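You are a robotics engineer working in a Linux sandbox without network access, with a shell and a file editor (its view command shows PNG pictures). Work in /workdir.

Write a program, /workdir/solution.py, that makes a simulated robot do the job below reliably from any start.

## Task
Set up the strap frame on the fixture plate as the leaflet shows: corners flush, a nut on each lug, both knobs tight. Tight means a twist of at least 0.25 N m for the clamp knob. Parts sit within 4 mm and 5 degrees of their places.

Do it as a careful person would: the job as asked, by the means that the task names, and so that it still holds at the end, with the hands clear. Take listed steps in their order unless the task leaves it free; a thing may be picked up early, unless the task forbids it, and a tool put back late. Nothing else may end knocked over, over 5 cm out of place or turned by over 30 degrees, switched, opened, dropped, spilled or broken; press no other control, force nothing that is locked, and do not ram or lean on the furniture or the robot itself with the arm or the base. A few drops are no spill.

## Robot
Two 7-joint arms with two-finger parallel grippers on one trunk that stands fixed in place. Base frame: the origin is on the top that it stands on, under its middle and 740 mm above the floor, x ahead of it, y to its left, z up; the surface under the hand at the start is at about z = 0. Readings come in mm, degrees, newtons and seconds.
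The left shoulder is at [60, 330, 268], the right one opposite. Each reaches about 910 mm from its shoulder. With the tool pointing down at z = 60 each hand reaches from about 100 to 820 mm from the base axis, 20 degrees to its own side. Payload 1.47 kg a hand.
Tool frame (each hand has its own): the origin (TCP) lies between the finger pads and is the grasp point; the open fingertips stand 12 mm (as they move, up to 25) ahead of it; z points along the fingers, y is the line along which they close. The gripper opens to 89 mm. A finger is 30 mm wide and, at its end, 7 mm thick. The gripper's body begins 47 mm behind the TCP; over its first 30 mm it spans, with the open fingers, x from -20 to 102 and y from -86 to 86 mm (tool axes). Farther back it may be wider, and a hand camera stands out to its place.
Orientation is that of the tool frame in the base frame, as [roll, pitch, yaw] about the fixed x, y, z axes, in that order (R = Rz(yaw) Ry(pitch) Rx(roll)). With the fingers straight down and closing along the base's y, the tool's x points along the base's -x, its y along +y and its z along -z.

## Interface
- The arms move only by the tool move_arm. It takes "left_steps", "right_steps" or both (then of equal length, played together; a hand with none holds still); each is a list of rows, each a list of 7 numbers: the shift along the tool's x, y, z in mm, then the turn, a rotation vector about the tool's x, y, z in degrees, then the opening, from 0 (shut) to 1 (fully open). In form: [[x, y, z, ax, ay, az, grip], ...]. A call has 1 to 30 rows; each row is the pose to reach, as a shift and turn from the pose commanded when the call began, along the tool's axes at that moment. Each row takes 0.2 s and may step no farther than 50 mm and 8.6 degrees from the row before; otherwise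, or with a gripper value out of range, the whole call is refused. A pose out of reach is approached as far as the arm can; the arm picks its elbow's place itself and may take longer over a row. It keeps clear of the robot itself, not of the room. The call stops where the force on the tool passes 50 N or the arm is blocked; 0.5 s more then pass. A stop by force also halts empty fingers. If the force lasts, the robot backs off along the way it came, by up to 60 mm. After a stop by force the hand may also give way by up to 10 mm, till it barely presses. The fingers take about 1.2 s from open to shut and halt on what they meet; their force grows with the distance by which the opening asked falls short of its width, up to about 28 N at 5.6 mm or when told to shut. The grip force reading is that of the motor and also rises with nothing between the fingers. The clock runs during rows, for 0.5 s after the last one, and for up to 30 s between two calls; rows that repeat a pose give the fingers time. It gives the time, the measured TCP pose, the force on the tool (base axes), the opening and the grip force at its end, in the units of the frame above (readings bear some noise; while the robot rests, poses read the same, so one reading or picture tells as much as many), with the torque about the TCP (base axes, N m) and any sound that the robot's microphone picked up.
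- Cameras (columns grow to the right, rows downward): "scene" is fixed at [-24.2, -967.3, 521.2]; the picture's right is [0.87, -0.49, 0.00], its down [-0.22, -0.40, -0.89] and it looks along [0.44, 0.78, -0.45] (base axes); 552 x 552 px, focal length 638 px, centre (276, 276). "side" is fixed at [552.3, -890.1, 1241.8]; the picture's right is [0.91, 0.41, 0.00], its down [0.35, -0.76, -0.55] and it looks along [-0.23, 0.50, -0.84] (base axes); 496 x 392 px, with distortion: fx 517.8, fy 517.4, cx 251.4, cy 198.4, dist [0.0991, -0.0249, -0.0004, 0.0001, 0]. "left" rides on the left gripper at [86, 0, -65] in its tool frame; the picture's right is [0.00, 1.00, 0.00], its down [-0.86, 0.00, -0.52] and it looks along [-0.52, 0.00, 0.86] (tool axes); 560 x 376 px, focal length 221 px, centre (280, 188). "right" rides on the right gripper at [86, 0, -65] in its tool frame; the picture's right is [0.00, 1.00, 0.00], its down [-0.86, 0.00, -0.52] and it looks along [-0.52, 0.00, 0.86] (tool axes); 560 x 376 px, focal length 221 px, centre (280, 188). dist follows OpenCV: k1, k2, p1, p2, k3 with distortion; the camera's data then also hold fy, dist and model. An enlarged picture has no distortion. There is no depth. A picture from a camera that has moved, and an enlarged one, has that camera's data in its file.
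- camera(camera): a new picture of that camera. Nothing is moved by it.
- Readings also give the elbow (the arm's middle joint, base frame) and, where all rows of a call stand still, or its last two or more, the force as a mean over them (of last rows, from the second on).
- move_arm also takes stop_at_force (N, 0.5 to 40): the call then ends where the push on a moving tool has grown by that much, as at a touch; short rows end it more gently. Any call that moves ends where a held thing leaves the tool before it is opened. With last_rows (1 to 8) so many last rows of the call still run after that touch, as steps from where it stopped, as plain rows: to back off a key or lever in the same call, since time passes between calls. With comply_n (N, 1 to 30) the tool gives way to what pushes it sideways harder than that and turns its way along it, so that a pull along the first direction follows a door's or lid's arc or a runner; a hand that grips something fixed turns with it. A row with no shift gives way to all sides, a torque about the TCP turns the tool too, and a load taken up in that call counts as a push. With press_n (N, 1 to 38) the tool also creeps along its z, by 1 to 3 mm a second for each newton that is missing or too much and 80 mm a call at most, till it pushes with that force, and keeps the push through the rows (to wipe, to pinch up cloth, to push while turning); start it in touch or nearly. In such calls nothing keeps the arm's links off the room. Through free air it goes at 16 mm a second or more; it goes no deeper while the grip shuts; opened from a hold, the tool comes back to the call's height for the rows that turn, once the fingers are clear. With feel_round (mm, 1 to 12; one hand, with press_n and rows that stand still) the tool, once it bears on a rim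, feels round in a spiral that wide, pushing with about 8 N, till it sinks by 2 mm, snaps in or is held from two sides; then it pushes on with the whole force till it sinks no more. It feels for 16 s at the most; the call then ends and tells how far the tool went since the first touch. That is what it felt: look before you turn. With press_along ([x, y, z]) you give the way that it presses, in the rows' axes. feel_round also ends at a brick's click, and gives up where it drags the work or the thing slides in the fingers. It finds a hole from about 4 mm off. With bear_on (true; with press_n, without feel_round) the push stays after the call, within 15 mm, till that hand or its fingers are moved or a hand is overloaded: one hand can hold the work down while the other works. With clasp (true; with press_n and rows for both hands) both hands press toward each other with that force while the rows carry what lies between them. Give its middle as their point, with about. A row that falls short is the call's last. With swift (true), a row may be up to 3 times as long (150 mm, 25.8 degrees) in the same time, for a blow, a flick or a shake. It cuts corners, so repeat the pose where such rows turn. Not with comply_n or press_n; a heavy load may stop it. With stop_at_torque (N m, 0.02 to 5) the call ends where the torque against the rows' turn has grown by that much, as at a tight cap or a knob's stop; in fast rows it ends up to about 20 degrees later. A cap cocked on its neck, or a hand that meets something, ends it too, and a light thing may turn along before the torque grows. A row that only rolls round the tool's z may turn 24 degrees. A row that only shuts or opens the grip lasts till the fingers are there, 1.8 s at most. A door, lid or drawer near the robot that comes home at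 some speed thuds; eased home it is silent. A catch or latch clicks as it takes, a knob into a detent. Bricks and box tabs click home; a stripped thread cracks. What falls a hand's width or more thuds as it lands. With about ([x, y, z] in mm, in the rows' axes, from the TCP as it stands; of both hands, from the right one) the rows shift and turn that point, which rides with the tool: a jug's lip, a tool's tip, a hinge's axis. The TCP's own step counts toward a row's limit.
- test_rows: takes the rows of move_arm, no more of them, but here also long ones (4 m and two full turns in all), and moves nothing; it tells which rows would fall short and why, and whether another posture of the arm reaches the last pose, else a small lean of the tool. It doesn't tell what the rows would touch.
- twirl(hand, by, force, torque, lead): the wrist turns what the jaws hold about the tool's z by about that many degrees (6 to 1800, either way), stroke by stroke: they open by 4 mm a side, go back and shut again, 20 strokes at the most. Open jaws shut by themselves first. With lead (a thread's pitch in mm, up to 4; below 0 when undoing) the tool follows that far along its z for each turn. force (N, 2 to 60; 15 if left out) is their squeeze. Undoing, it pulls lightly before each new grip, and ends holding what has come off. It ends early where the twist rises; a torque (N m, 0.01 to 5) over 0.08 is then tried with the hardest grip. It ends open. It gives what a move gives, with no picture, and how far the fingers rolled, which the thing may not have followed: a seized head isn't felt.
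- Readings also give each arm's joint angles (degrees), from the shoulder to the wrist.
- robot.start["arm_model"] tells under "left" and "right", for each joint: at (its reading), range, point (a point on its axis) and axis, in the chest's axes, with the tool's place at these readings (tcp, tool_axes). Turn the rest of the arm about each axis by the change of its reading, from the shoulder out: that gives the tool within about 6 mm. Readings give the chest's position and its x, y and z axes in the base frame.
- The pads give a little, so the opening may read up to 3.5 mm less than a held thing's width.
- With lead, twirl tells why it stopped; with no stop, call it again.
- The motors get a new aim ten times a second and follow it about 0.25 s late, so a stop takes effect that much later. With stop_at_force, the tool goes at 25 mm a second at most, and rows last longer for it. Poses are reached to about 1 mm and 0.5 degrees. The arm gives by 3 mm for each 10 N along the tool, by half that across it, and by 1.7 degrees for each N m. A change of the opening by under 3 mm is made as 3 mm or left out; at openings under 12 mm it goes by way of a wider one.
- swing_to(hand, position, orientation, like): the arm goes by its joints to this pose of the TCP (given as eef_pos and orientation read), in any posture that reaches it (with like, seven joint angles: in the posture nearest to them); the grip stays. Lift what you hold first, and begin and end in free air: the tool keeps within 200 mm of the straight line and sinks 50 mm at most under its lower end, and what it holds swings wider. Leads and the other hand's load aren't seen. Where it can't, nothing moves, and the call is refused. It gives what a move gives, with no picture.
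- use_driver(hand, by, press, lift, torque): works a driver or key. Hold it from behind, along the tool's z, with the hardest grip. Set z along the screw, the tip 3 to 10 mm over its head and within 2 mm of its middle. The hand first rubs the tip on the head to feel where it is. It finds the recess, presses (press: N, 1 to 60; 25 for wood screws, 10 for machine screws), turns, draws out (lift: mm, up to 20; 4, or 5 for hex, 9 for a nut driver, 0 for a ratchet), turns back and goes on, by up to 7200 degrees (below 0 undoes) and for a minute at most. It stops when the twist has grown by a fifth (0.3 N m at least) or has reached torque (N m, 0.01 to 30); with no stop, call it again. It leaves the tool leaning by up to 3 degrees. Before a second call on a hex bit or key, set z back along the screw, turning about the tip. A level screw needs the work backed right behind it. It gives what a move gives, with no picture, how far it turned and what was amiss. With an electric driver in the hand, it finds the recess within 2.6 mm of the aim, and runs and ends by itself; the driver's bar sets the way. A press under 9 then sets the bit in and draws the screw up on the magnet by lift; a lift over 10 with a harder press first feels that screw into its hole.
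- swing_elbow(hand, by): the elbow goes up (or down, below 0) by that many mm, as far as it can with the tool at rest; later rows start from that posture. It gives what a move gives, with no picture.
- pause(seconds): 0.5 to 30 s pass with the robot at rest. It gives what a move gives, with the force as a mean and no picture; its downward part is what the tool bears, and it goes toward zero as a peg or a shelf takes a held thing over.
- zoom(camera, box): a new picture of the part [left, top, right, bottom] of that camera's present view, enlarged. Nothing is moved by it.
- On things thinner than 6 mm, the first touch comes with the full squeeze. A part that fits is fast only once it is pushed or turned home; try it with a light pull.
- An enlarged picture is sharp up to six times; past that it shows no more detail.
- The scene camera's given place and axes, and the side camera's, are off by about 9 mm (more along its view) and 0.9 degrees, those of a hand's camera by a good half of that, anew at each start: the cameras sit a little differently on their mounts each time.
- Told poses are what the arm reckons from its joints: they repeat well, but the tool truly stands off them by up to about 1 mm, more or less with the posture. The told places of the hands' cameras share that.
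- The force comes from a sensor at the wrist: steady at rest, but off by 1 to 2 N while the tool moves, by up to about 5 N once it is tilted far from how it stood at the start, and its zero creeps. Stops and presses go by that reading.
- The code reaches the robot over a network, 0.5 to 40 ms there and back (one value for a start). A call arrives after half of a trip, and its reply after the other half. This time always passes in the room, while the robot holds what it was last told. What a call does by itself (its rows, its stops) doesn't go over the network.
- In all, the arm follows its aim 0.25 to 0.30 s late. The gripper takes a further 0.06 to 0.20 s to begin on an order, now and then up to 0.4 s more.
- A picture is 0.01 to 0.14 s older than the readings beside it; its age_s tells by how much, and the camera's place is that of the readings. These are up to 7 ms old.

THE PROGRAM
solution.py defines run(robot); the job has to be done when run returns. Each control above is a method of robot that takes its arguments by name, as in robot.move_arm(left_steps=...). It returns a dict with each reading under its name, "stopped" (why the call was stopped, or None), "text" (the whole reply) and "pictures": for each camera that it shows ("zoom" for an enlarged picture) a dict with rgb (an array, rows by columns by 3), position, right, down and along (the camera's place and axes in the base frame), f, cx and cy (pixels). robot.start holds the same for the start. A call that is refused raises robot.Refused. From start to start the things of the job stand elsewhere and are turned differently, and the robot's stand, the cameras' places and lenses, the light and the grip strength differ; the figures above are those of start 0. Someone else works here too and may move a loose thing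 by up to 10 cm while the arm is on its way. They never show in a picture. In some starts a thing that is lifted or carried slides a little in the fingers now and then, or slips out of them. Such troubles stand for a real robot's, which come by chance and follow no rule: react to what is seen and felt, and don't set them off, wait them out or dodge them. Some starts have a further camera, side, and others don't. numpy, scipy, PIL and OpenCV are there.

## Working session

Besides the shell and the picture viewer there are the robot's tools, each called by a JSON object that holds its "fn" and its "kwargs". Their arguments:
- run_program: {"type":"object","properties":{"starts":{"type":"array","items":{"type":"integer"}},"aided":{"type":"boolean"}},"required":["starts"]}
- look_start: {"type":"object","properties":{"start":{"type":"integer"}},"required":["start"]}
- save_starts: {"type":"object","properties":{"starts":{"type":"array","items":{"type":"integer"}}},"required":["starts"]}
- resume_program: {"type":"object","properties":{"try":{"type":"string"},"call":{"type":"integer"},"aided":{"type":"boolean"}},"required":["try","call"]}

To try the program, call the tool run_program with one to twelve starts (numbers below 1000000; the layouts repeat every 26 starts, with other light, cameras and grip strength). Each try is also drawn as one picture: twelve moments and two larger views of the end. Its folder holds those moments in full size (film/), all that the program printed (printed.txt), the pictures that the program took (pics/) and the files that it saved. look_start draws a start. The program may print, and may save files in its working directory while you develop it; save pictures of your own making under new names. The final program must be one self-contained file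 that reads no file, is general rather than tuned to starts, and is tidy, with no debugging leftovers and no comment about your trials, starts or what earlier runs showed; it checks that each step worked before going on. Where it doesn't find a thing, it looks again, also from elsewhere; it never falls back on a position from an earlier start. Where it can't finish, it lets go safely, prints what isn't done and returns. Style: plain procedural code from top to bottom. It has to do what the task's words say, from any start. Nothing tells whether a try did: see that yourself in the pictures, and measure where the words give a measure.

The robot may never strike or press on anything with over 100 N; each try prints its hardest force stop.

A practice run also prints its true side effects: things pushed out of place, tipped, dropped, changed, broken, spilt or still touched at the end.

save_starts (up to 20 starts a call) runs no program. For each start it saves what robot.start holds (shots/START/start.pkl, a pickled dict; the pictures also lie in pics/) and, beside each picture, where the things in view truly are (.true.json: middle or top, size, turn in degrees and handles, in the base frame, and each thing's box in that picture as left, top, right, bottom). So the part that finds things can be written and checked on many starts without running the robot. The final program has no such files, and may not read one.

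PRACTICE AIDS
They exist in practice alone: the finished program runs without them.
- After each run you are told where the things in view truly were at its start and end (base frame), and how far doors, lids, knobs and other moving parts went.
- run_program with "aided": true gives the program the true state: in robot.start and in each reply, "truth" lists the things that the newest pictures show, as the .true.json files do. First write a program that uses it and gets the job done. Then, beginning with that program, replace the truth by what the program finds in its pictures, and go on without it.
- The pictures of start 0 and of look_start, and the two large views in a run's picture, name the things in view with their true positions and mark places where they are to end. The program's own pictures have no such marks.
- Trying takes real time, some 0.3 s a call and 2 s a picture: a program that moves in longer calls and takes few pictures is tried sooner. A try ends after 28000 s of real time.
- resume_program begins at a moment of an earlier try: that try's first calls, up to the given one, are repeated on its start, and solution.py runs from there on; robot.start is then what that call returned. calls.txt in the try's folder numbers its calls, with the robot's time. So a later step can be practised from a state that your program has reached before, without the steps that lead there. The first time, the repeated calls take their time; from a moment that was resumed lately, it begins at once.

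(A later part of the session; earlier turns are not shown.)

View /workdir/runs/049_start294/film.png

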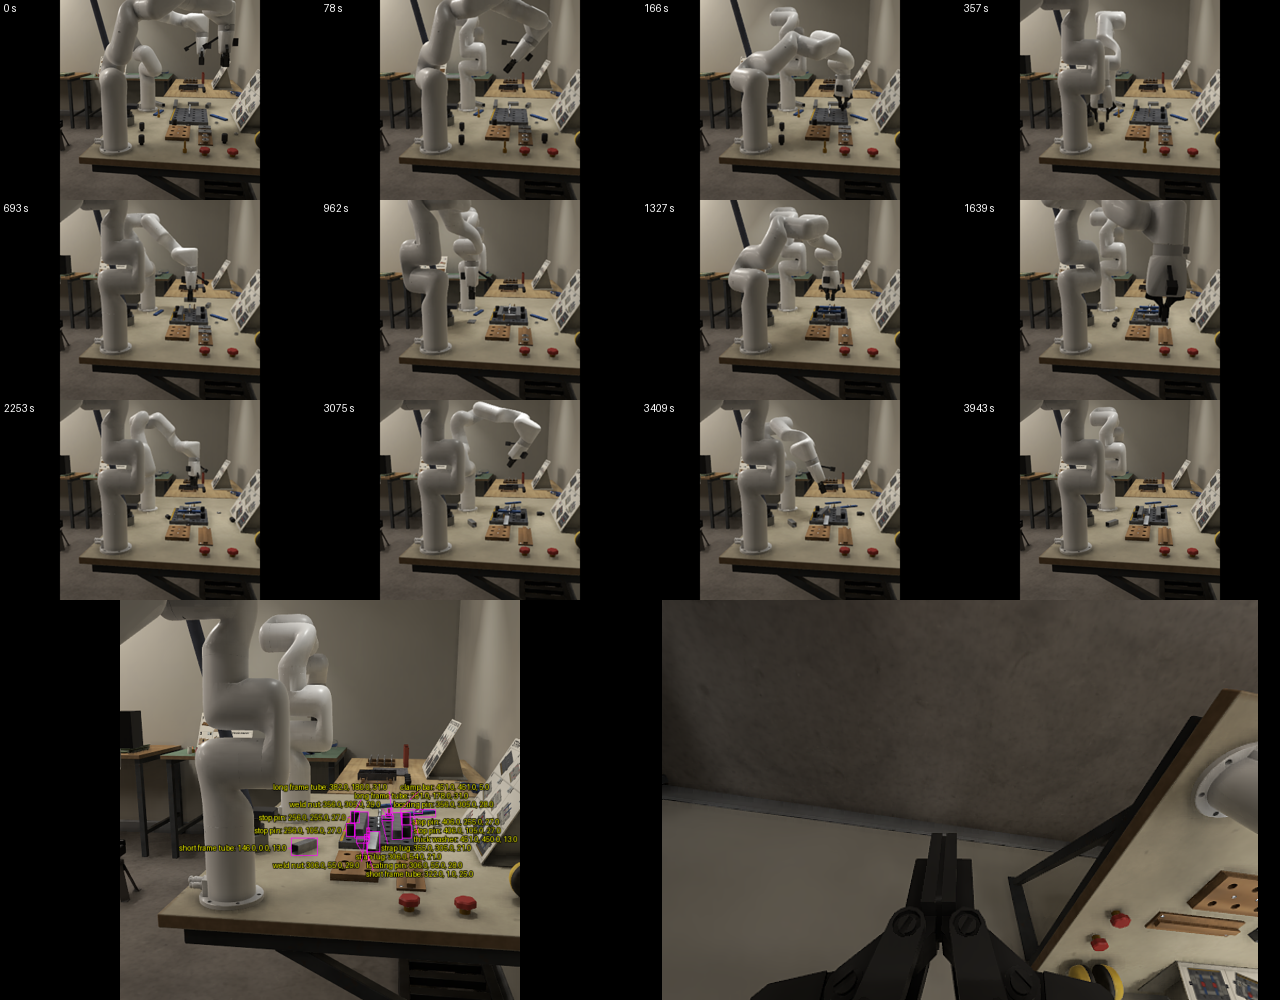

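View /workdir/runs/049_start297/film.png

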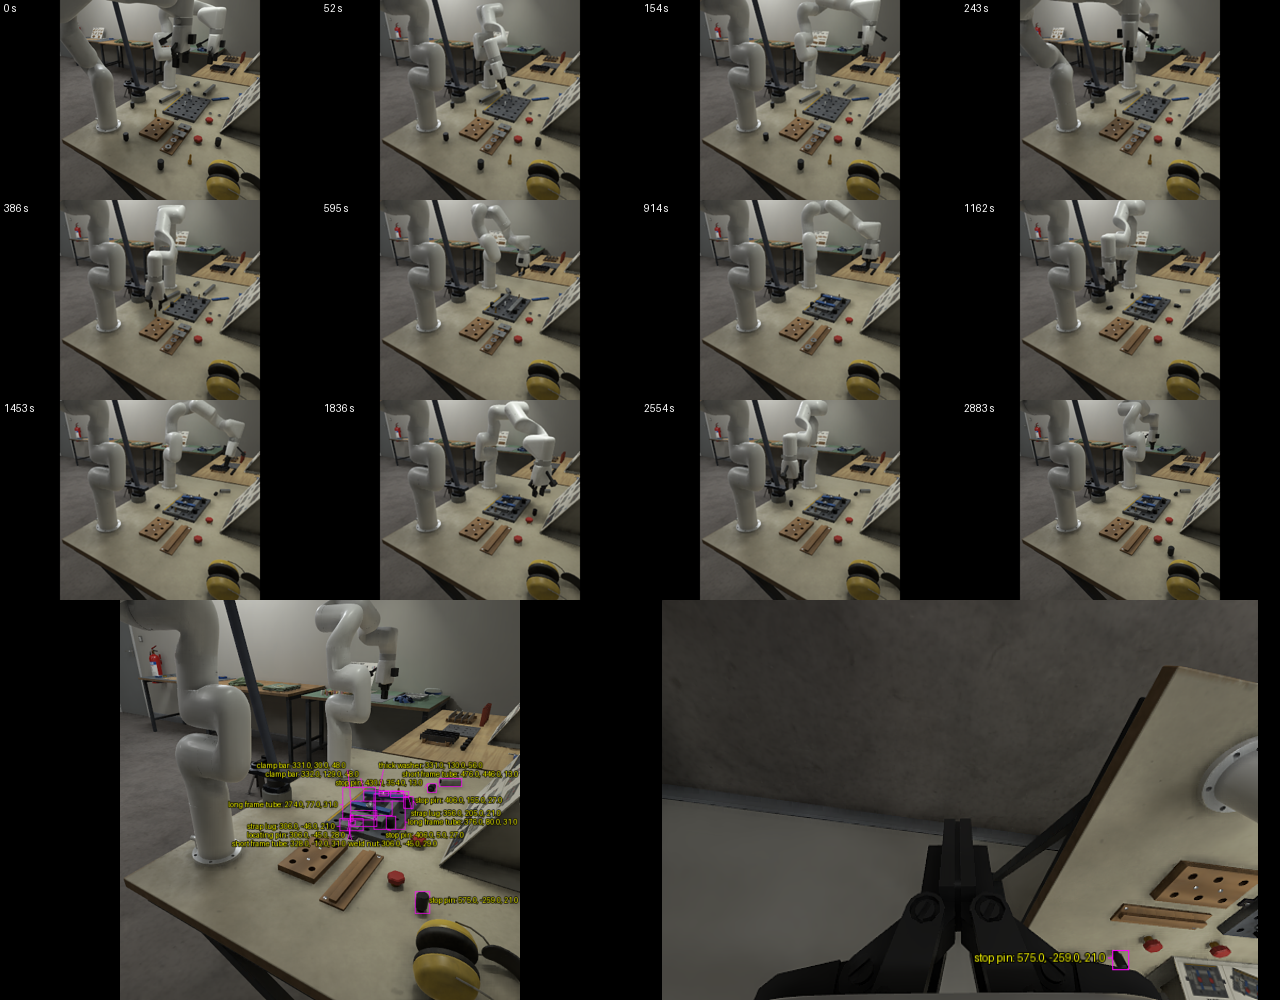

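```bash
cd /workdir && sed -n 1,400p dev/p4_job.py
```

```text
# ---------------------------------------------------------------- taking stock

def parts():
    return [thing for thing in job.things if thing['kind'] in HOLDS]


def loose(kind=None):
    return [thing for thing in parts() if 'step' not in thing and kind in (None, thing['kind'])]


def missing(kind):
    return sum(step[0] == kind for step in PLAN) - sum(thing['kind'] == kind for thing in job.things)


def on_plate(thing, margin=15):
    return (np.abs(apply(inv(plate_pose()), middle_of(thing))[:2]) < (100 + margin, 150 + margin)).all()


def open_steps():
    return [step for step in range(len(PLAN)) if not any(thing.get('step') == step for thing in job.things)]


def nearest_twin(thing, goal):
    return min(twins(thing['kind'], goal), key=lambda T: apart(T, thing['pose'])[1])


def misfit(thing, goal):
    """How far a part is from a goal and, unless it is round, by what angle."""
    distance, angle = apart(thing['pose'], nearest_twin(thing, goal))
    return distance, angle * (thing['kind'] in MOVABLE)


def nearly_home(thing, goal):
    """Whether a part is on its seat, or a knob on its stud, so that it need not be lifted."""
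    kind, shift = thing['kind'], (thing['pose'] - goal)[:3, 3]
    if kind == 'knob':
        return norm(shift[:2]) < 5 and lean(thing['pose']) < 12
    close = np.less(misfit(thing, goal), (12, 9)).all() if 'tube' in kind else norm(shift[:2]) < 4
    return close and -3 < shift[2] < (12 if kind == 'nut' else 2.5) and lean(thing['pose']) < 3


def home_of(thing):
    """The open step at whose place a loose part nearly is. None if there is none."""
    return next((step for step in open_steps()
                 if PLAN[step][0] == thing['kind'] and nearly_home(thing, plate_pose() @ PLAN[step][1])), None)


def get_ready(robot):
    job.__dict__.update(robot=robot, reading=dict(robot.start), held=None, out=set(SIDES), refused=[], mishaps=[],
                        camera_fix={hand: np.eye(4) for hand in SIDES}, opening=dict.fromkeys(SIDES, 0), surveys=0,
                        shaken=False, unfound=0, failed_lifts=0, bare=None, table_tint={}, plate={}, lens={},
                        things=[dict(kind='stand', pose=flat(0, 0))])
    job.aim = {hand: tool(hand) for hand in SIDES}
    for hand in SIDES:
        view = view_of(hand, robot.start['pictures'][hand])
        job.lens[hand] = dict(f=view['f'], centre=view['centre'], size=view['size'],
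                              mount=inv(tool(hand)) @ view['told'])
        job.things.append(dict(kind='column', pose=flat(*shoulder(hand)[:2])))
    for hand in SIDES:
        move(hand, raised(job.aim[hand], max(1, 330 - job.aim[hand][2, 3])))


def find_plate():
    for hand, eye, yaw in (('left', (330, 20, 480), 0), ('right', (330, -150, 480), -20),
                           ('left', (400, 250, 480), 180), ('right', (400, -250, 480), 180)):
        use(hand)
        if look_from(hand, eye, yaw, 25):
            view = wide_view(hand)
            learn_table_tint(view)
            plate = spot_plate(view)
            if plate is not None:
                job.things[:0] = [dict(kind=kind, pose=plate) for kind in ('plate', 'plate fittings', 'wall')]
                return
    raise Trouble('the fixture plate is not to be seen')


def first_survey():
    """Calibrates both cameras on the plate and finds what stands on the bench."""
    views = []
    for hand in sorted(SIDES, key=lambda hand: hand not in job.out):
        plate = plate_pose()
        far = look_over_side(hand)
        if not far:
            raise Trouble(f'the {hand} camera cannot be brought over the bench')
        learn_table_tint(far[0])
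        if not views:
            job.things += find_leaflet(far, plate, job.things)
        job.plate[hand] = calibrate(look_round(hand, plate[:3, 3], 215, wide_view) + far, plate)
        job.things[0]['pose'] = job.things[1]['pose'] = np.mean(list(job.plate.values()), axis=0)
        views += far
    job.things = [thing for thing in job.things if thing['kind'] != 'leaflet']
    job.things += find_leaflet(views, plate_pose(), job.things)
    for kind in ('rack', 'rail'):
        job.things += find(views, kind, 1, job.things, around(plate_pose()[:3, 3], 440))
    map_bench(views)


def plate_seen(hand, views):
    """The plate's pose as this hand sees it now; that takes out the arm's own error."""
    T, share = fit(views, 'plate', job.plate[hand], (2, 2, 1.5, 0.3, 0.3, 0.4), job.things[1:], rounds=2)
    return T if share > 0.4 else job.plate[hand]


def inspect(views, thing, goal, reach):
    """The pose at which views show a part, at or near its place, and the share of its outline that they show."""
    kind = thing['kind']
    if 'tube' in kind:
        trials = [(goal, (r, r, 0, 0, 0, 100 * r / SHAPES[kind]['radius'])) for r in {2, reach}]
    else:
        yaws = (0, 20, -20) if WAYS[kind][0].period == 60 else (0,)
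        trials = [(goal @ flat(0, 0, 0, yaw), (0.7, 0.7, 5, 0, 0, min(10, 3 * reach))) for yaw in yaws]
    return max((fit(views, kind, *trial, all_but(thing)) for trial in trials), key=lambda found: found[1])


def within(thing, region):
    return all(low < value < high for value, (low, high) in zip(middle_of(thing), region))


def still_there(views, thing, plate):
    """Checks a part against new views and notes where it is now. A fitted one that has shifted is loose again."""
    others, skin = all_but(thing), skin_points(thing)[::5]
    views = [view for view in best_views(views, thing, others) if in_sight(view, skin, others).mean() > 0.35]
    if len(views) < 2:
        return True
    if 'step' not in thing:
        thing.update(examine(views, thing['kind'], thing['pose'], others))
        return thing['sure'] > 0.3
    goal = plate @ PLAN[thing['step']][1]
    seen = dict(thing, pose=inspect(views, thing, goal, 8)[0])
    sure = own_share(views, seen, others)
    if sure > 0.25 and np.greater(misfit(seen, goal), (2.7, 3.5)).any():
        del thing['step']
        thing.update(pose=seen['pose'], sure=sure, checked=sure > 0.45 and nearly_home(seen, goal))
    return sure > 0.12


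def add_missing(views, region, last_seen):
    """Looks for the parts that are not on the list: where they were, where they fit, and all over a region."""
    for kind in (kind for kind in WAYS if kind in HOLDS and missing(kind)):
        seats = [place for name, place in PLAN if name == kind]
        if 'pin' in kind:
            seats = [flat(x, y, seats[0][2, 3]) for x, y in HOLES]
        guesses = [dict(kind=kind, pose=plate_pose() @ place) for place in seats] + list(last_seen)
        guesses = [thing['pose'] for thing in guesses if thing['kind'] == kind and within(thing, region)
                   and colour_share(views, thing, job.things) > 0.2]
        job.things += find(views, kind, missing(kind), job.things, region, guesses)


def take_stock(views, region, last_seen=()):
    """Brings the list of the parts in a region up to date."""
    if not views:
        raise Trouble('no camera can be brought to look at the work')
    listed, closest = [thing for thing in parts() if within(thing, region)], best_views(views, job.things[0], ())
    plate = plate_seen(closest[0]['hand'], closest) if closest else plate_pose()
    add_missing(views, region, last_seen)
    while gone := [thing for thing in listed if not still_there(views, thing, plate)]:
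        job.things, listed, last_seen = all_but(*gone), without(listed, *gone), [*last_seen, *gone]
        add_missing(views, region, last_seen)


def map_bench(views):
    """Finds all loose parts anew, what else stands on the bench, and where it is bare."""
    last_seen = loose()
    job.things = [thing for thing in all_but(*last_seen) if thing['kind'] != 'clutter']
    take_stock(views, (BENCH[0], around(plate_pose()[:3, 3], BENCH_END + 150 * (job.surveys > 0))[1]), last_seen)
    job.things += find_clutter(views, job.things, (BENCH[0], around(plate_pose()[:3, 3], BENCH_END)[1]))
    xs, ys = (np.arange(low, high, 5.0) for low, high in BENCH)
    job.bare = np.nan_to_num(from_above(views, 'table', xs, ys, 0)).max(0) > 0.5


def look_at(point, distance):
    """Views of a point from several sides, by the hand that stands better for it, or else by the other."""
    for hand in sorted(SIDES, key=lambda hand: abs(norm((point - shoulder(hand))[:2]) - 380) - 80 * (hand in job.out)):
        views = look_round(hand, point, distance, panorama)
        if len(views) > 1:
            break
    return views


def survey():
    """Looks over the whole bench again, from other places than before."""
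    job.surveys += 1
    hands = sorted(SIDES, key=lambda hand: hand not in job.out)
    views = [view for hand in hands for view in look_over_side(hand, (0, 35, -35)[job.surveys % 3])]
    map_bench(views + look_at(plate_pose()[:3, 3], 240))
    job.unfound = len(PLAN) - len(parts())


def review():
    """Makes sure that the fitted parts are still in their places."""
    if len(open_steps()) < len(PLAN):
        take_stock(look_at(plate_pose()[:3, 3], 240), around(plate_pose()[:3, 3], 240))
    job.shaken = False


def look_for(thing, reach):
    """Takes stock of what is within reach of a thing's last place."""
    point, job.things = np.array((*middle_of(thing)[:2], 10)), all_but(thing)
    views = look_at(point, 200 + 0.6 * reach)
    if len(views) > 1 or not thing['sure']:
        take_stock(views, around(point, reach + SHAPES[thing['kind']]['radius']), [thing])
    else:
        job.things.append(thing)
    for other in loose():
        if reach < 100 and within(other, around(point, reach)):
            other['checked'] = True


def doubtful(thing):
    return not thing.get('checked') and (thing['sure'] < 0.5 or lean(thing['pose']) > 1 or on_plate(thing))


def choose(step):
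    """The loose part to take for a step. A doubtful one gets a closer look, a missing one a new survey."""
    kind, surveys = PLAN[step][0], 0
    for _ in range(12):
        thing = max((thing for thing in loose(kind) if home_of(thing) in (None, step)), default=None,
                    key=lambda thing: 3 * (home_of(thing) == step) + on_plate(thing) + min(thing['sure'], 0.6)
                    + thing['sure'] / 100 - lean(thing['pose']) / 500 - 0.2 * mishaps_at(thing))
        if not thing and surveys == 2:
            break
        if not thing or mishaps_at(thing) % 4 == 3 and not surveys:
            survey()
            surveys += 1
        elif doubtful(thing):
            look_for(thing, 40)
        else:
            return thing
    raise Hopeless(f'no {kind} is to be found')


# ---------------------------------------------------------------- planning a grip

def spaced(axis, offsets, height):
    return [(0, 0, height) + side * offset * axis for offset in offsets for side in (1, -1)[:1 + (offset > 0)]]


# For each kind, the ways to hold it, the best first: the line on which the fingers close, its width there,
# how far the tips may reach past the point that they take, and such points.
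X, Y, Z = np.eye(3)
HOLDS = {
    'stop pin': [(Y, 25, (11, 7, 4), spaced(Z, (0, 7), 28)), (Z, 42, (9, 4), [21 * Z]), (Y, 15.4, (6, 3), [4 * Z])],
    'locating pin': [(Y, 8, (10, 6, 2.5), spaced(Z, (0, 6), 32)), (Y, 15.7, (6, 3), [8 * Z]),
                     (turn((0, 9.7, 0)) @ Z, 48.5, (4, 2), [24 * Z - 2 * X])],
    'long tube': [(Y, 25, (7, 2, -4, -7.5), spaced(X, (0, 22, 44, 66, 85), 12.5))],
    'short tube': [(Y, 25, (7, 2, -4, -7.5), spaced(X, (0, 13, 26), 12.5)), (X, 72, (9, 2), [12.5 * Z]),
                   (Z, 25, (7, 2), spaced(X, (0, 26), 12.5))],
    'lug': [(X, 58, (4.5, 3, 1.5, 0), spaced(Y, (0, 12), 3)), (Y, 40, (4.5, 3, 1.5, 0), spaced(X, (0, 18), 3)),
            (Z, 6, (6, 3), spaced(X, (21,), 3) + spaced(Y, (13,), 3))],
    'nut': [(Y, 17, (2.4, 1.2, 4.2, -1), [4.5 * Z]), (X, 19.6, (4.2, 2), [4.5 * Z]), (Z, 9, (7, 3), [4.5 * Z])],
    'bar': [(Y, 22, (4.2, 1.5, -1), spaced(X, (0, 18, 36, 50), 5)), (Z, 10, (8, 3), spaced(X, (0, 25, 50), 5))],
    'washer': [(Y, 28, (4.5, 2.3, 1.2, 0), [2.5 * Z]), (Z, 5, (6, 3), [2.5 * Z + 9 * X])],
    'knob': [(Y, 39, (9, 4), [20 * Z]), (Y, 18.8, (6, 3), [6 * Z]), (Z, 27.5, (8, 4), [14 * Z])],
}
RELEASES = np.array([hand_axes(0, tilt) @ turn((roll, 0, 0)) for roll in (0, 35, -35) for tilt in range(-42, 63)])


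def twins(kind, T):
    """The poses in which a kind is the same to the fingers as in T."""
    if WAYS[kind][0].period > 1 and kind != 'knob':
        return [T @ flat(0, 0, 0, yaw) for yaw in range(0, 360, WAYS[kind][0].period)]
    first = heading(T[2, :2]) if lean(T) % 180 > 5 else 0
    return [T @ flat(0, 0, 0, first + yaw) for yaw in range(0, 360, 15)]


def downward(options, grip, weight):
    """Of a thing's (cost, pose) options, those at which the hand comes from above, with the cost of its lean."""
    tools = np.array([T for _, T in options]).reshape(-1, 4, 4) @ grip
    leans, rolls = lean(-tools), np.abs(tools[:, 2, 1])
    return [(options[k][0] + weight * (leans[k] + 60 * rolls[k]), options[k][1])
            for k in np.flatnonzero((leans < 66) & (rolls < 0.6) & (tools[:, 2, 0] > -0.8))]


def aims(thing):
    """The ways in which a hand can meet a thing as it lies, the best first."""
    starts, found = [(0, T) for T in twins(thing['kind'], thing['pose'])], []
    for rank, (line, width, depths, points) in enumerate(HOLDS[thing['kind']]):
        for axes in [turn(side * 90 * np.cross(Y, line)) for side in (1, -1)[:1 + (line[2] > 0)]]:
            for point in points:
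                for tilt in range(-180, 180, 6):
                    grip = pose(point, axes @ hand_axes(0, tilt)) @ flat(0, 0, -finger_reach(width))
                    picks = downward(starts, grip, 1 / 15)
                    if picks:
                        found.append(SimpleNamespace(cost=1.5 * rank + norm(point - points[0]) / 18, grip=grip,
                                                     width=width, depths=depths, picks=picks))
    return sorted(found, key=lambda aim: aim.cost + min(cost for cost, _ in aim.picks))


def grips(kind, aim, shifts):
    """Tool poses in a kind's own frame, with the thing deeper or shallower and more or less off the pads' middle."""
    fingers, own = finger_boxes(aim.width + 2.6, aim.width + 14), by_y(SHAPES[kind]['skin'])
    for cost, shift, depth in sorted((0.5 * k + (shift / 8) ** 2, shift, depth)
                                     for shift in shifts for k, depth in enumerate(aim.depths)):
        grip = aim.grip @ flat(shift, 0, depth)
        if clearance(grip, fingers, own, -np.inf) > 0 and clearance(grip, BODY_BOXES, own, -np.inf) > 4:
            yield cost, grip


def room_at(at, width, points):
    """The cost of coming down to a pose and how far the fingers can open there. None if there is no room."""
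    for cost, gap in ((0, 7), (0.6, 3.5)):
        fingers = finger_boxes(width, width + 2 * gap)
        for height in (1.6, 12, 30, 50, None):
            P = backed(at, height) if height else overhead(at)
            finger_room = clearance(P, fingers, points)
            body_room = clearance(P, BODY_BOXES, points) if finger_room >= 1.5 else 0
            if body_room < 4.5 or norm(from_column(P, width + 2 * gap)) < 87:
                break
            cost += 0.5 / finger_room + 2 * (1 / body_room - 1 / 30) + 2 * ramp(body_room, 6.5, 4.5)
        else:
            return cost + 12 * ramp(norm(from_column(at)[:2]), 99, 70), width + 2 * gap
    return None


def roomiest(options, grip, width, points, hovers=(0,)):
    """The best option at which the hand has room, if need be with the thing hovering over it. Or None."""
    best = None
    for cost, T in sorted(options, key=lambda option: option[0]):
        if best and cost > best.cost - 0.7:
            break
        for hover in hovers:
            room = room_at(raised(T, hover) @ grip, width, points)
            if room:
                if not best or cost + room[0] + hover / 8 < best.cost:
                    best = SimpleNamespace(cost=cost + room[0] + hover / 8, pose=T, hover=hover, opening=room[1])
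                break
    return best


def reachable(hand, options, grip):
    """The options that the arm can come down to, with the arm's strain added to their cost."""
    options = [(cost, T) for cost, T in options
               if not any(who == hand and np.less(apart(T @ grip, P), (25, 14)).all() for who, P in job.refused)]
    if not options:
        return []
    poses = np.array([T @ grip for _, T in options])
    above, room_above = postures(hand, [overhead(P) for P in poses])
    below, room = postures(hand, poses, above)
    room, reach = np.minimum(room, room_above), norm(poses[:, :2, 3] - shoulder(hand)[:2], axis=1)
    strain = ramp(room, 25, 5) + 3 * (room < 3) + ramp(reach, 450, 750)
    strain += np.abs(above[:, 6]) / 900 + np.abs(below[:, [2, 4]]).sum(1) / 120
    failures = np.array([sum(np.less(apart(P, failed), (15, 20)).all() for failed in job.mishaps) for P in poses])
    usable = (room > 0.5) & (failures < 3)
    return [(cost + extra, T) for (cost, T), extra, fine in zip(options, strain + 2 * failures, usable) if fine]


def plan_move(thing, goals_for, centred=False):
    """The best hand and grip to take a thing and set it at one of the goals. None if there is none."""
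    points, best = obstacles(thing), None
    for aim in aims(thing):
        if best and aim.cost + min(cost for cost, _ in aim.picks) > best.cost - 1.5:
            break
        goals = {hand: downward(goals_for(hand, aim.grip), aim.grip, 1 / 30) for hand in SIDES}
        if not any(goals.values()) or centred and not (aim.cost == 0 and lean(-aim.grip) < 1):
            continue
        variants = list(grips(thing['kind'], aim, (0,) if centred else (0, 5, -5, 9, -9, 12, -12)))
        if not any(room_at(T @ grip, aim.width, points) for _, grip in variants for _, T in aim.picks):
            continue
        for hand in SIDES:
            picks = goals[hand] and reachable(hand, aim.picks, variants[0][1])
            places = picks and reachable(hand, goals[hand], variants[0][1])
            for extra, grip in variants if places else ():
                cost = aim.cost + extra + 0.2 * (hand not in job.out)
                if best and cost + min(cost for cost, _ in picks) > best.cost - 0.8:
                    break
                pick = roomiest(picks, grip, aim.width, points)
                place = pick and roomiest(places, grip, aim.width, points, (0, 2.5))
                if place and (not best or cost + pick.cost + place.cost < best.cost):
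                    best = SimpleNamespace(cost=cost + pick.cost + place.cost, hand=hand, grip=grip,
                                           width=aim.width, pick=pick, place=place)
    return best


def free_spots(thing, hand):
    """Bare places on the bench that are handy for an arm, and not far from a thing or from the plate."""
    xs, ys = (np.arange(low, high, 5.0) for low, high in BENCH)
    room = 5 * cv2.distanceTransform(np.uint8(job.bare & (relief(all_but(thing), xs, ys) == 0)), cv2.DIST_L2, 5)
    away, reach, from_plate = (np.hypot(xs[:, None] - x, ys - y)
                               for x, y, _ in (middle_of(thing), shoulder(hand), plate_pose()[:3, 3]))
    worth = (np.minimum(room, SHAPES[thing['kind']]['radius'] + 60) - 0.04 * (away + from_plate)
             - 0.4 * np.abs(reach - np.clip(reach, 340, 540)) - 0.5 * np.maximum(130 - xs, 0)[:, None])
    worth, spots = np.float32(np.where((room < 35) | (from_plate > 470) | (away < 50), -np.inf, worth)), []
    for T in job.mishaps:
        worth[np.hypot(xs[:, None] - T[0, 3], ys - T[1, 3]) < 50] -= 30
    while len(spots) < 4 and np.isfinite(worth.max()):
        i, j = np.unravel_index(worth.argmax(), worth.shape)
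        spots.append((0.02 * (100 - worth[i, j]), xs[i], ys[j]))
        cv2.circle(worth, (int(j), int(i)), 18, -np.inf, -1)
    return spots


def handy_spots(spots, way, points):
    """Of the spots for a thing on its side, those at which a hand can come from its top to stand it up."""
    handy = []
    for tilt in (62, -36):
        axes = hand_axes(heading(way.pose[:, 2]) + 180 * (tilt < 0), tilt)
        grip = pose((*10 * way.pose[:2, 2], 14), axes) @ flat(0, 0, -25)
        roomy = [(cost, spot) for cost, spot in spots if room_at(spot @ grip, 30, points)]
```

```bash
cd /workdir && sed -n 400,764p dev/p4_job.py
```

```text
        roomy = [(cost, spot) for cost, spot in spots if room_at(spot @ grip, 30, points)]
        handy += [option for hand in SIDES for option in reachable(hand, roomy, grip)]
    return list({id(spot): (cost, spot) for cost, spot in sorted(handy, key=lambda option: -option[0])}.values())


def rests(thing, way):
    """The goals, for a hand and a grip, of setting a thing on the bench so that it falls into a way."""
    corners, middle, bounds = (SHAPES[thing['kind']][name] for name in ('corners', 'middle', 'bounds'))
    points, on_side, spots = obstacles(thing), 45 < lean(way.pose) < 135, {}
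    for hand in SIDES:
        places = [(cost, flat(x, y, 0, yaw)) for cost, x, y in free_spots(thing, hand) for yaw in range(0, 360, 30)]
        places = [(cost, spot) for cost, spot in places if clearance(spot @ way.pose, [bounds], points, -np.inf) > 15]
        spots[hand] = handy_spots(places, way, points) if on_side else places

    def goals_for(hand, grip):
        leans, axis, goals = RELEASES @ grip[:3, :3].T, 2 * on_side, []
        off, strain = np.abs(lean(leans) - lean(way.pose)), lean(-RELEASES) + 60 * np.abs(RELEASES[:, 2, 1])
        for k in {np.where(off <= most, strain, 999).argmin() for most in (0.6, way.slack / 2, way.slack)
                  if off.min() <= most}:
            axes = turn((0, 0, heading(way.pose[:, axis]) - heading(leans[k][:, axis]))) @ leans[k]
            rest = pose((*-axes[:2] @ middle, -(corners @ axes[2]).min()), axes)
            goals += [(cost + 3 * off[k] / way.slack, spot @ rest) for cost, spot in spots[hand]]
        return goals

    return goals_for


def plan_set_down(thing):
    """A way to set a thing on the bench where it is easier to take: upright, or as near to that as can be."""
    plans = (plan_move(thing, rests(thing, way)) for way in WAYS[thing['kind']] if way.slack)
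    return next((plan for plan in plans if plan), None)


# ---------------------------------------------------------------- taking and setting down

def out_of_reach(hand, T):
    job.refused.append((hand, T))
    return Trouble(f'the {hand} arm does not reach there')


def come_over(hand, T):
    """Brings a hand into free air over a pose, and makes sure that it can go down to it."""
    use(hand)
    there = job.held and carry(hand, raised(T, 22))
    if not there:
        rise(hand)
        there = travel(hand, overhead(T))
    if not (there and can_follow(hand, [backed(T, 50), T])):
        raise out_of_reach(hand, T)


def lost(thing, why, T=None):
    """Notes that a thing has to be looked for, and the pose at which that came out."""
    job.mishaps.append(thing['pose'] if T is None else T)
    thing['sure'] = 0
    return Trouble(why)


def sight(thing, plan, start, spread):
    """Corrects a lying thing's pose from a new picture. Gives its twin pose start, corrected likewise."""
    kind, others, view = thing['kind'], all_but(thing), close_view(plan.hand, thing, 6 + 2 * spread)
    sway = min(15, 70 * spread / SHAPES[kind]['radius'])
    T, share = fit([view], kind, thing['pose'], (spread, spread, 0, 0, 0, sway), others)
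    if spread > 2:
        moved, better = fit([view], kind, T, (22, 22, 0, 0, 0, 2 * sway), others, rounds=6)
        T, share = (moved, better) if better > share + 0.1 else (T, share)
    seen = share > (0.3 if colour_share([view], dict(thing, pose=T), others) > 0.15 else 0.5)
    if not seen or norm(middle_of(dict(thing, pose=T)) - middle_of(thing)) > 8:
        raise lost(thing, f'the {kind} is not where it was', start @ plan.grip)
    corrected, thing['pose'] = T @ inv(thing['pose']) @ start, T
    spins = len(twins(kind, T)) > 6 and lean(T) % 180 < 5
    return pose(corrected[:3, 3], (start if spins else corrected)[:3, :3])


def reach_down(thing, hand, at, height, force):
    """Brings open fingers gently to a height over their pose at a thing."""
    feel(hand, backed(at, height), force)
    if over(hand, backed(at, height)) > (10 if height else 2.5):
        if not job.reading['stopped']:
            raise out_of_reach(hand, at)
        raise lost(thing, f"the hand met something on its way down to the {thing['kind']}", at)


def take(thing, plan):
    """From overhead, grips a thing as planned."""
    hand, kind, wide = plan.hand, thing['kind'], max(plan.pick.opening, 45)
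    set_grip(hand, wide)
    start = sight(thing, plan, plan.pick.pose, 5)
    at, boxes, points = start @ plan.grip, finger_boxes(wide, wide) + BODY_BOXES, obstacles()
    height = next((up for up in range(25, 95, 5) if clearance(backed(at, up), boxes, points) > 11), 95)
    reach_down(thing, hand, at, height, 8)
    start = sight(thing, plan, start, 2)
    closer = start @ plan.grip
    at = pose(at[:3, 3] + at[:3, 1] * apply(inv(at), closer[:3, 3])[1], closer[:3, :3])
    job.opening[hand] = plan.pick.opening
    move(hand, backed(at, height), backed(at, height))
    reach_down(thing, hand, at, 0, 4)
    set_grip(hand, 0)
    if not max(plan.width - 4.5, 0.6) < job.reading[hand + '_grip_width'] < plan.width + 3:
        set_grip(hand, plan.pick.opening)
        raise lost(thing, f'the fingers did not close on the {kind}', at)
    off_x, _, off_z = apply(inv(tool(hand)), at[:3, 3])
    spin = pose(axes=start[:3, :3].T @ thing['pose'][:3, :3])
    thing.update(in_hand=flat(off_x, 0, off_z) @ inv(plan.grip) @ spin, width=plan.width)
    thing['pose'], plan.place.pose, job.held = tool(hand) @ thing['in_hand'], plan.place.pose @ spin, thing


def pick_up(thing, plan):
    """Takes a thing and lifts it; slowly, if the last one did not come up."""
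    hand, at = plan.hand, plan.pick.pose @ plan.grip
    if job.failed_lifts > 7:
        raise Hopeless(f"the {thing['kind']} does not come up")
    come_over(hand, at)
    take(thing, plan)
    try:
        move(hand, backed(job.aim[hand], 50), step=5 if job.failed_lifts else 25)
    except Trouble as trouble:
        job.failed_lifts += 1
        raise lost(thing, str(trouble), at)
    job.failed_lifts = 0


def check_hold(hand):
    """Looks at how the load sits in the fingers. Tells whether it is clearly seen there."""
    thing, at = job.held, tool(hand)
    kind, others, view = thing['kind'], all_but(thing), close_view(hand, thing, 12)
    T, share = fit([view], kind, thing['pose'], (2.5, 1.5, 1, 0.5, 0.5, 0.5), others, at[:3, :3])
    sway = min(28, 400 / SHAPES[kind]['radius'])
    slid, better = fit([view], kind, T, (6, 0.5, 7, 0.3, sway, 0.3), others, at[:3, :3], 5)
    if better > share + 0.12:
        T, share = slid, better
    if share > 0.3:
        thing.update(pose=T, in_hand=inv(at) @ T)
    return share > 0.3


def let_go(hand, opening):
    """Takes the push off the load, opens the fingers and clears the work."""
    job.held, push = None, over(hand, job.aim[hand])
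    if push > 0.3:
        move(hand, raised(job.aim[hand], push))
    set_grip(hand, opening)
    rise(hand)


def set_down(hand, place):
    """Sets the load on the bench."""
    thing = job.held
    come_over(hand, place.pose @ inv(thing['in_hand']))
    seen = check_hold(hand)
    at = place.pose @ inv(thing['in_hand'])
    if seen:
        move(hand, backed(at, 50), backed(at, 12), step=25)
    feel(hand, backed(at, -4), 3)
    level = seen and lean(place.pose) < 1
    thing.update(pose=pose(np.append(thing['pose'][:2, 3], place.pose[2, 3]), place.pose[:3, :3]),
                 sure=0.6 if level else 0.4, checked=False)
    let_go(hand, place.opening)


def free_hand():
    """Sets down what the hand still holds."""
    thing, (hand,) = job.held, job.out
    rise(hand)
    grip = inv(thing['in_hand'])
    for way in WAYS[thing['kind']]:
        goals = way.slack and reachable(hand, downward(rests(thing, way)(hand, grip), grip, 1 / 30), grip)
        place = goals and roomiest(goals, grip, thing['width'], obstacles(thing), (0, 2.5, 8))
        if place:
            return set_down(hand, place)
    feel(hand, raised(job.aim[hand], -job.aim[hand][2, 3]), 3)
    thing['sure'] = 0
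    let_go(hand, thing['width'] + 12)


def cover_of(thing):
    """A part that keeps this one from being lifted. None if there is none."""
    for other in near(thing, parts(), 20):
        counts = [(depth_in(other, skin_points(thing) + up * Z) > 1.5).sum() for up in (0, 4, 8, 14, 20)]
        if max(counts) > 2 * counts[0] + 8:
            return other
    return None


def gap_between(thing, other):
    return -depth_in(other, skin_points(thing)).max()


def set_aside(thing):
    """Moves a part to where it is easier to take, or else one that lies on it or hems it in."""
    neighbours = [other for other in near(thing, parts(), 25) if gap_between(thing, other) < 25]
    neighbours.sort(key=lambda other: 50 * bool(cover_of(other)) + 25 * ('step' in other) + gap_between(thing, other))
    for mover in [thing] + neighbours:
        for _ in range(3):
            mover = cover_of(mover) or mover
        if 'step' not in mover and doubtful(mover):
            return look_for(mover, 40)
        plan = None if mover['kind'] == 'knob' and 'step' in mover else plan_set_down(mover)
        if plan:
            mover.pop('step', None)
            job.mishaps.append(mover['pose'])
            pick_up(mover, plan)
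            return set_down(plan.hand, plan.place)
    raise lost(thing, f"there is no way to grip the {thing['kind']}")


# ---------------------------------------------------------------- fitting the parts

# How far over its seat a part meets what guides it.
LEAD_IN = {'stop pin': 12, 'locating pin': 14, 'long tube': 30, 'short tube': 25, 'lug': PIN_TOP,
           'nut': PIN_TOP - 6, 'bar': STUD_TOP - 25, 'washer': STUD_TOP - 35, 'knob': STUD_TOP - 40}

# For parts that go down between others: the shifts, lengthwise and outward, at which to try to pass them.
SIDESTEPS = {'long tube': ((0, -2), (0, -4), (0, -6)),
             'short tube': ((0, 0), (1.5, 0), (-1.5, 0), (3, 0), (-3, 0)),
             'lug': ((0, 1.5), (0, 2.7), (0, 0.3), (2, 1.8), (-2, 1.8))}
MOVABLE = ('long tube', 'short tube', 'lug', 'nut', 'bar')
TIGHT = 0.4


def lower(hand, T, force):
    """Straight down to just under the height of a pose. Tells whether the hand got about that far."""
    feel(hand, raised(job.aim[hand], T[2, 3] - 2 - job.aim[hand][2, 3]), force)
    return over(hand, T) < 5.5


def seat(hand, place):
    """Lowers the load into its place on the plate. If it does not pass the tubes there, they count as loose again."""
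    thing, kind = job.held, job.held['kind']
    lead, outward = LEAD_IN[kind], np.sign(place[:3, 1] @ place[:3, 3])
    come_over(hand, raised(job.plate[hand] @ place, lead) @ inv(thing['in_hand']))
    goal = plate_seen(hand, [wide_view(hand)]) @ place
    if not check_hold(hand) or kind == 'knob' and (lean(-thing['in_hand']) > 4 or abs(thing['in_hand'][0, 3]) > 3):
        raise Trouble(f'the {kind} has shifted in the fingers')
    move(hand, raised(goal, lead + 22) @ inv(thing['in_hand']), step=25)
    for along, aside in SIDESTEPS.get(kind, [(0, 0)] * 3):
        check_hold(hand)
        at, beside = (goal @ flat(along, outward * shift) @ inv(thing['in_hand']) for shift in (0, aside))
        feel(hand, raised(beside, lead + 4), 6)
        centre_on(hand, beside)
        if kind == 'knob':
            lower(hand, at, 6)
            return
        if kind not in SIDESTEPS:
            if not lower(hand, at, 7):
                move(hand, job.aim[hand], press_n=14, feel_round=4, press_along=(-job.aim[hand][2, :3]).tolist())
        elif lower(hand, raised(at, 11 if kind == 'lug' else 4), 7):
            centre_on(hand, at)
            lower(hand, at, 8)
        if over(hand, at) < (2.5 if kind == 'washer' else 4):
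            return
        move(hand, raised(job.aim[hand], lead + 12 - over(hand, at)), step=10)
    for other in parts():
        if kind in SIDESTEPS and 'tube' in other['kind'] and gap_between(dict(thing, pose=goal), other) < 4:
            other.pop('step', None)
    raise Trouble(f'the {kind} does not go into its place')


def slide_home(thing, plan, place):
    """Takes a part that is nearly home and brings it there."""
    hand = plan.hand
    come_over(hand, plan.pick.pose @ plan.grip)
    goal = plate_seen(hand, [wide_view(hand)]) @ place
    take(thing, plan)
    if thing['kind'] in MOVABLE:
        home = nearest_twin(thing, goal) @ inv(thing['in_hand'])
        feel(hand, raised(home, over(hand, home) + 1), 8)
        centre_on(hand, home)
        lower(hand, raised(home, 1), 8)


def screw_down(hand, lowest):
    """Runs the knob in the fingers down its stud. Tells whether it has become tight."""
    job.held = None
    for _ in range(5):
        reply = call('twirl', hand=hand, by=1800, force=25, torque=TIGHT, lead=1.5)
        job.aim[hand] = tool(hand)
        if reply['stopped'] or tool(hand)[2, 3] < lowest:
            break
    return 'rose to the torque' in str(reply['stopped'])


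def fit_part(step):
    """One go at a step: it fits a part, brings one home that is nearly there, or makes way for that."""
    kind, place = PLAN[step]
    thing, goal = choose(step), plate_pose() @ place
    if step != open_steps()[0]:
        return
    for other in without(loose(), thing):
        if home_of(other) is None and (on_plate(other, 0) or gap_between(dict(kind=kind, pose=goal), other) < 3):
            return set_aside(other)
    there = nearly_home(thing, goal)
    goals = [(0, T) for T in twins(kind, thing['pose'] if there else goal)]
    plan = (there or not cover_of(thing)) and plan_move(thing, lambda hand, grip: goals, centred=kind == 'knob')
    if not plan:
        if there and kind == 'knob':
            raise lost(thing, 'the knob on its stud is out of reach')
        return set_aside(thing)
    hand = plan.hand
    if there:
        slide_home(thing, plan, place)
    else:
        pick_up(thing, plan)
        seat(hand, raised(inv(plate_pose()) @ plan.place.pose, plan.place.hover))
    if kind == 'long tube':
        to_stop_pins = np.sign(place[0, 3]) * plate_pose()[:3, 0]
        feel(hand, pose(3 * to_stop_pins) @ job.aim[hand], 4, step=0.4)
    tight = kind != 'knob' or screw_down(hand, (goal @ plan.grip)[2, 3] - 4)
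    let_go(hand, plan.place.opening)

    thing['pose'] = goal = plate_seen(hand, [wide_view(hand)]) @ place
    thing['pose'], share = inspect([close_view(hand, thing, 10)], thing, goal, 3)
    if share < (0.62 if kind == 'washer' and not there else 0.35):
        raise lost(thing, f'the {kind} is not clearly seen in its place')
    thing['goes'] = thing.get('goes', 0) + 1
    limits = (2.6, 3.4) if thing['goes'] > 2 else (1.3 if 'tube' in kind else 2.6, 2)
    if tight and np.less(misfit(thing, goal), limits).all():
        thing.update(step=step, pose=plate_pose() @ place)
    else:
        thing.update(sure=0.6, checked=nearly_home(thing, goal))


def complete(last):
    """Works on, in order, till all steps up to this one are done."""
    why = 'a part does not stay in its place'
    for _ in range(30):
        try:
            if job.held:
                free_hand()
            while astray := [thing for thing in loose() if not thing['sure']]:
                look_for(astray[0], 170)
            if job.shaken:
                review()
            if len(PLAN) - len(parts()) > job.unfound:
                survey()
            if min(open_steps(), default=len(PLAN)) > last:
                return
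            fit_part(open_steps()[0])
        except (Trouble, job.robot.Refused) as trouble:
            why, job.shaken = trouble, True
            print(f'Trying again: {why}.')
    raise Hopeless(why)


def run(robot):
    try:
        get_ready(robot)
        find_plate()
        first_survey()
        for step, (kind, _) in enumerate(PLAN):
            job.shaken = kind in ('bar', 'knob') and kind != PLAN[step - 1][0]
            complete(step)
        job.shaken = True
        complete(len(PLAN) - 1)
    except (Hopeless, Trouble, robot.Refused) as trouble:
        print(f'Stopped: {trouble}.')
    for hand in job.out:
        try:
            if job.held:
                free_hand()
            park(hand)
        except (Trouble, robot.Refused) as trouble:
            print(f'Not cleared away: {trouble}.')
    left = [PLAN[step][0] for step in open_steps()]
    print(f"Not in place: {', '.join(left)}." if left else 'The frame is set up and both knobs are tight.')
```

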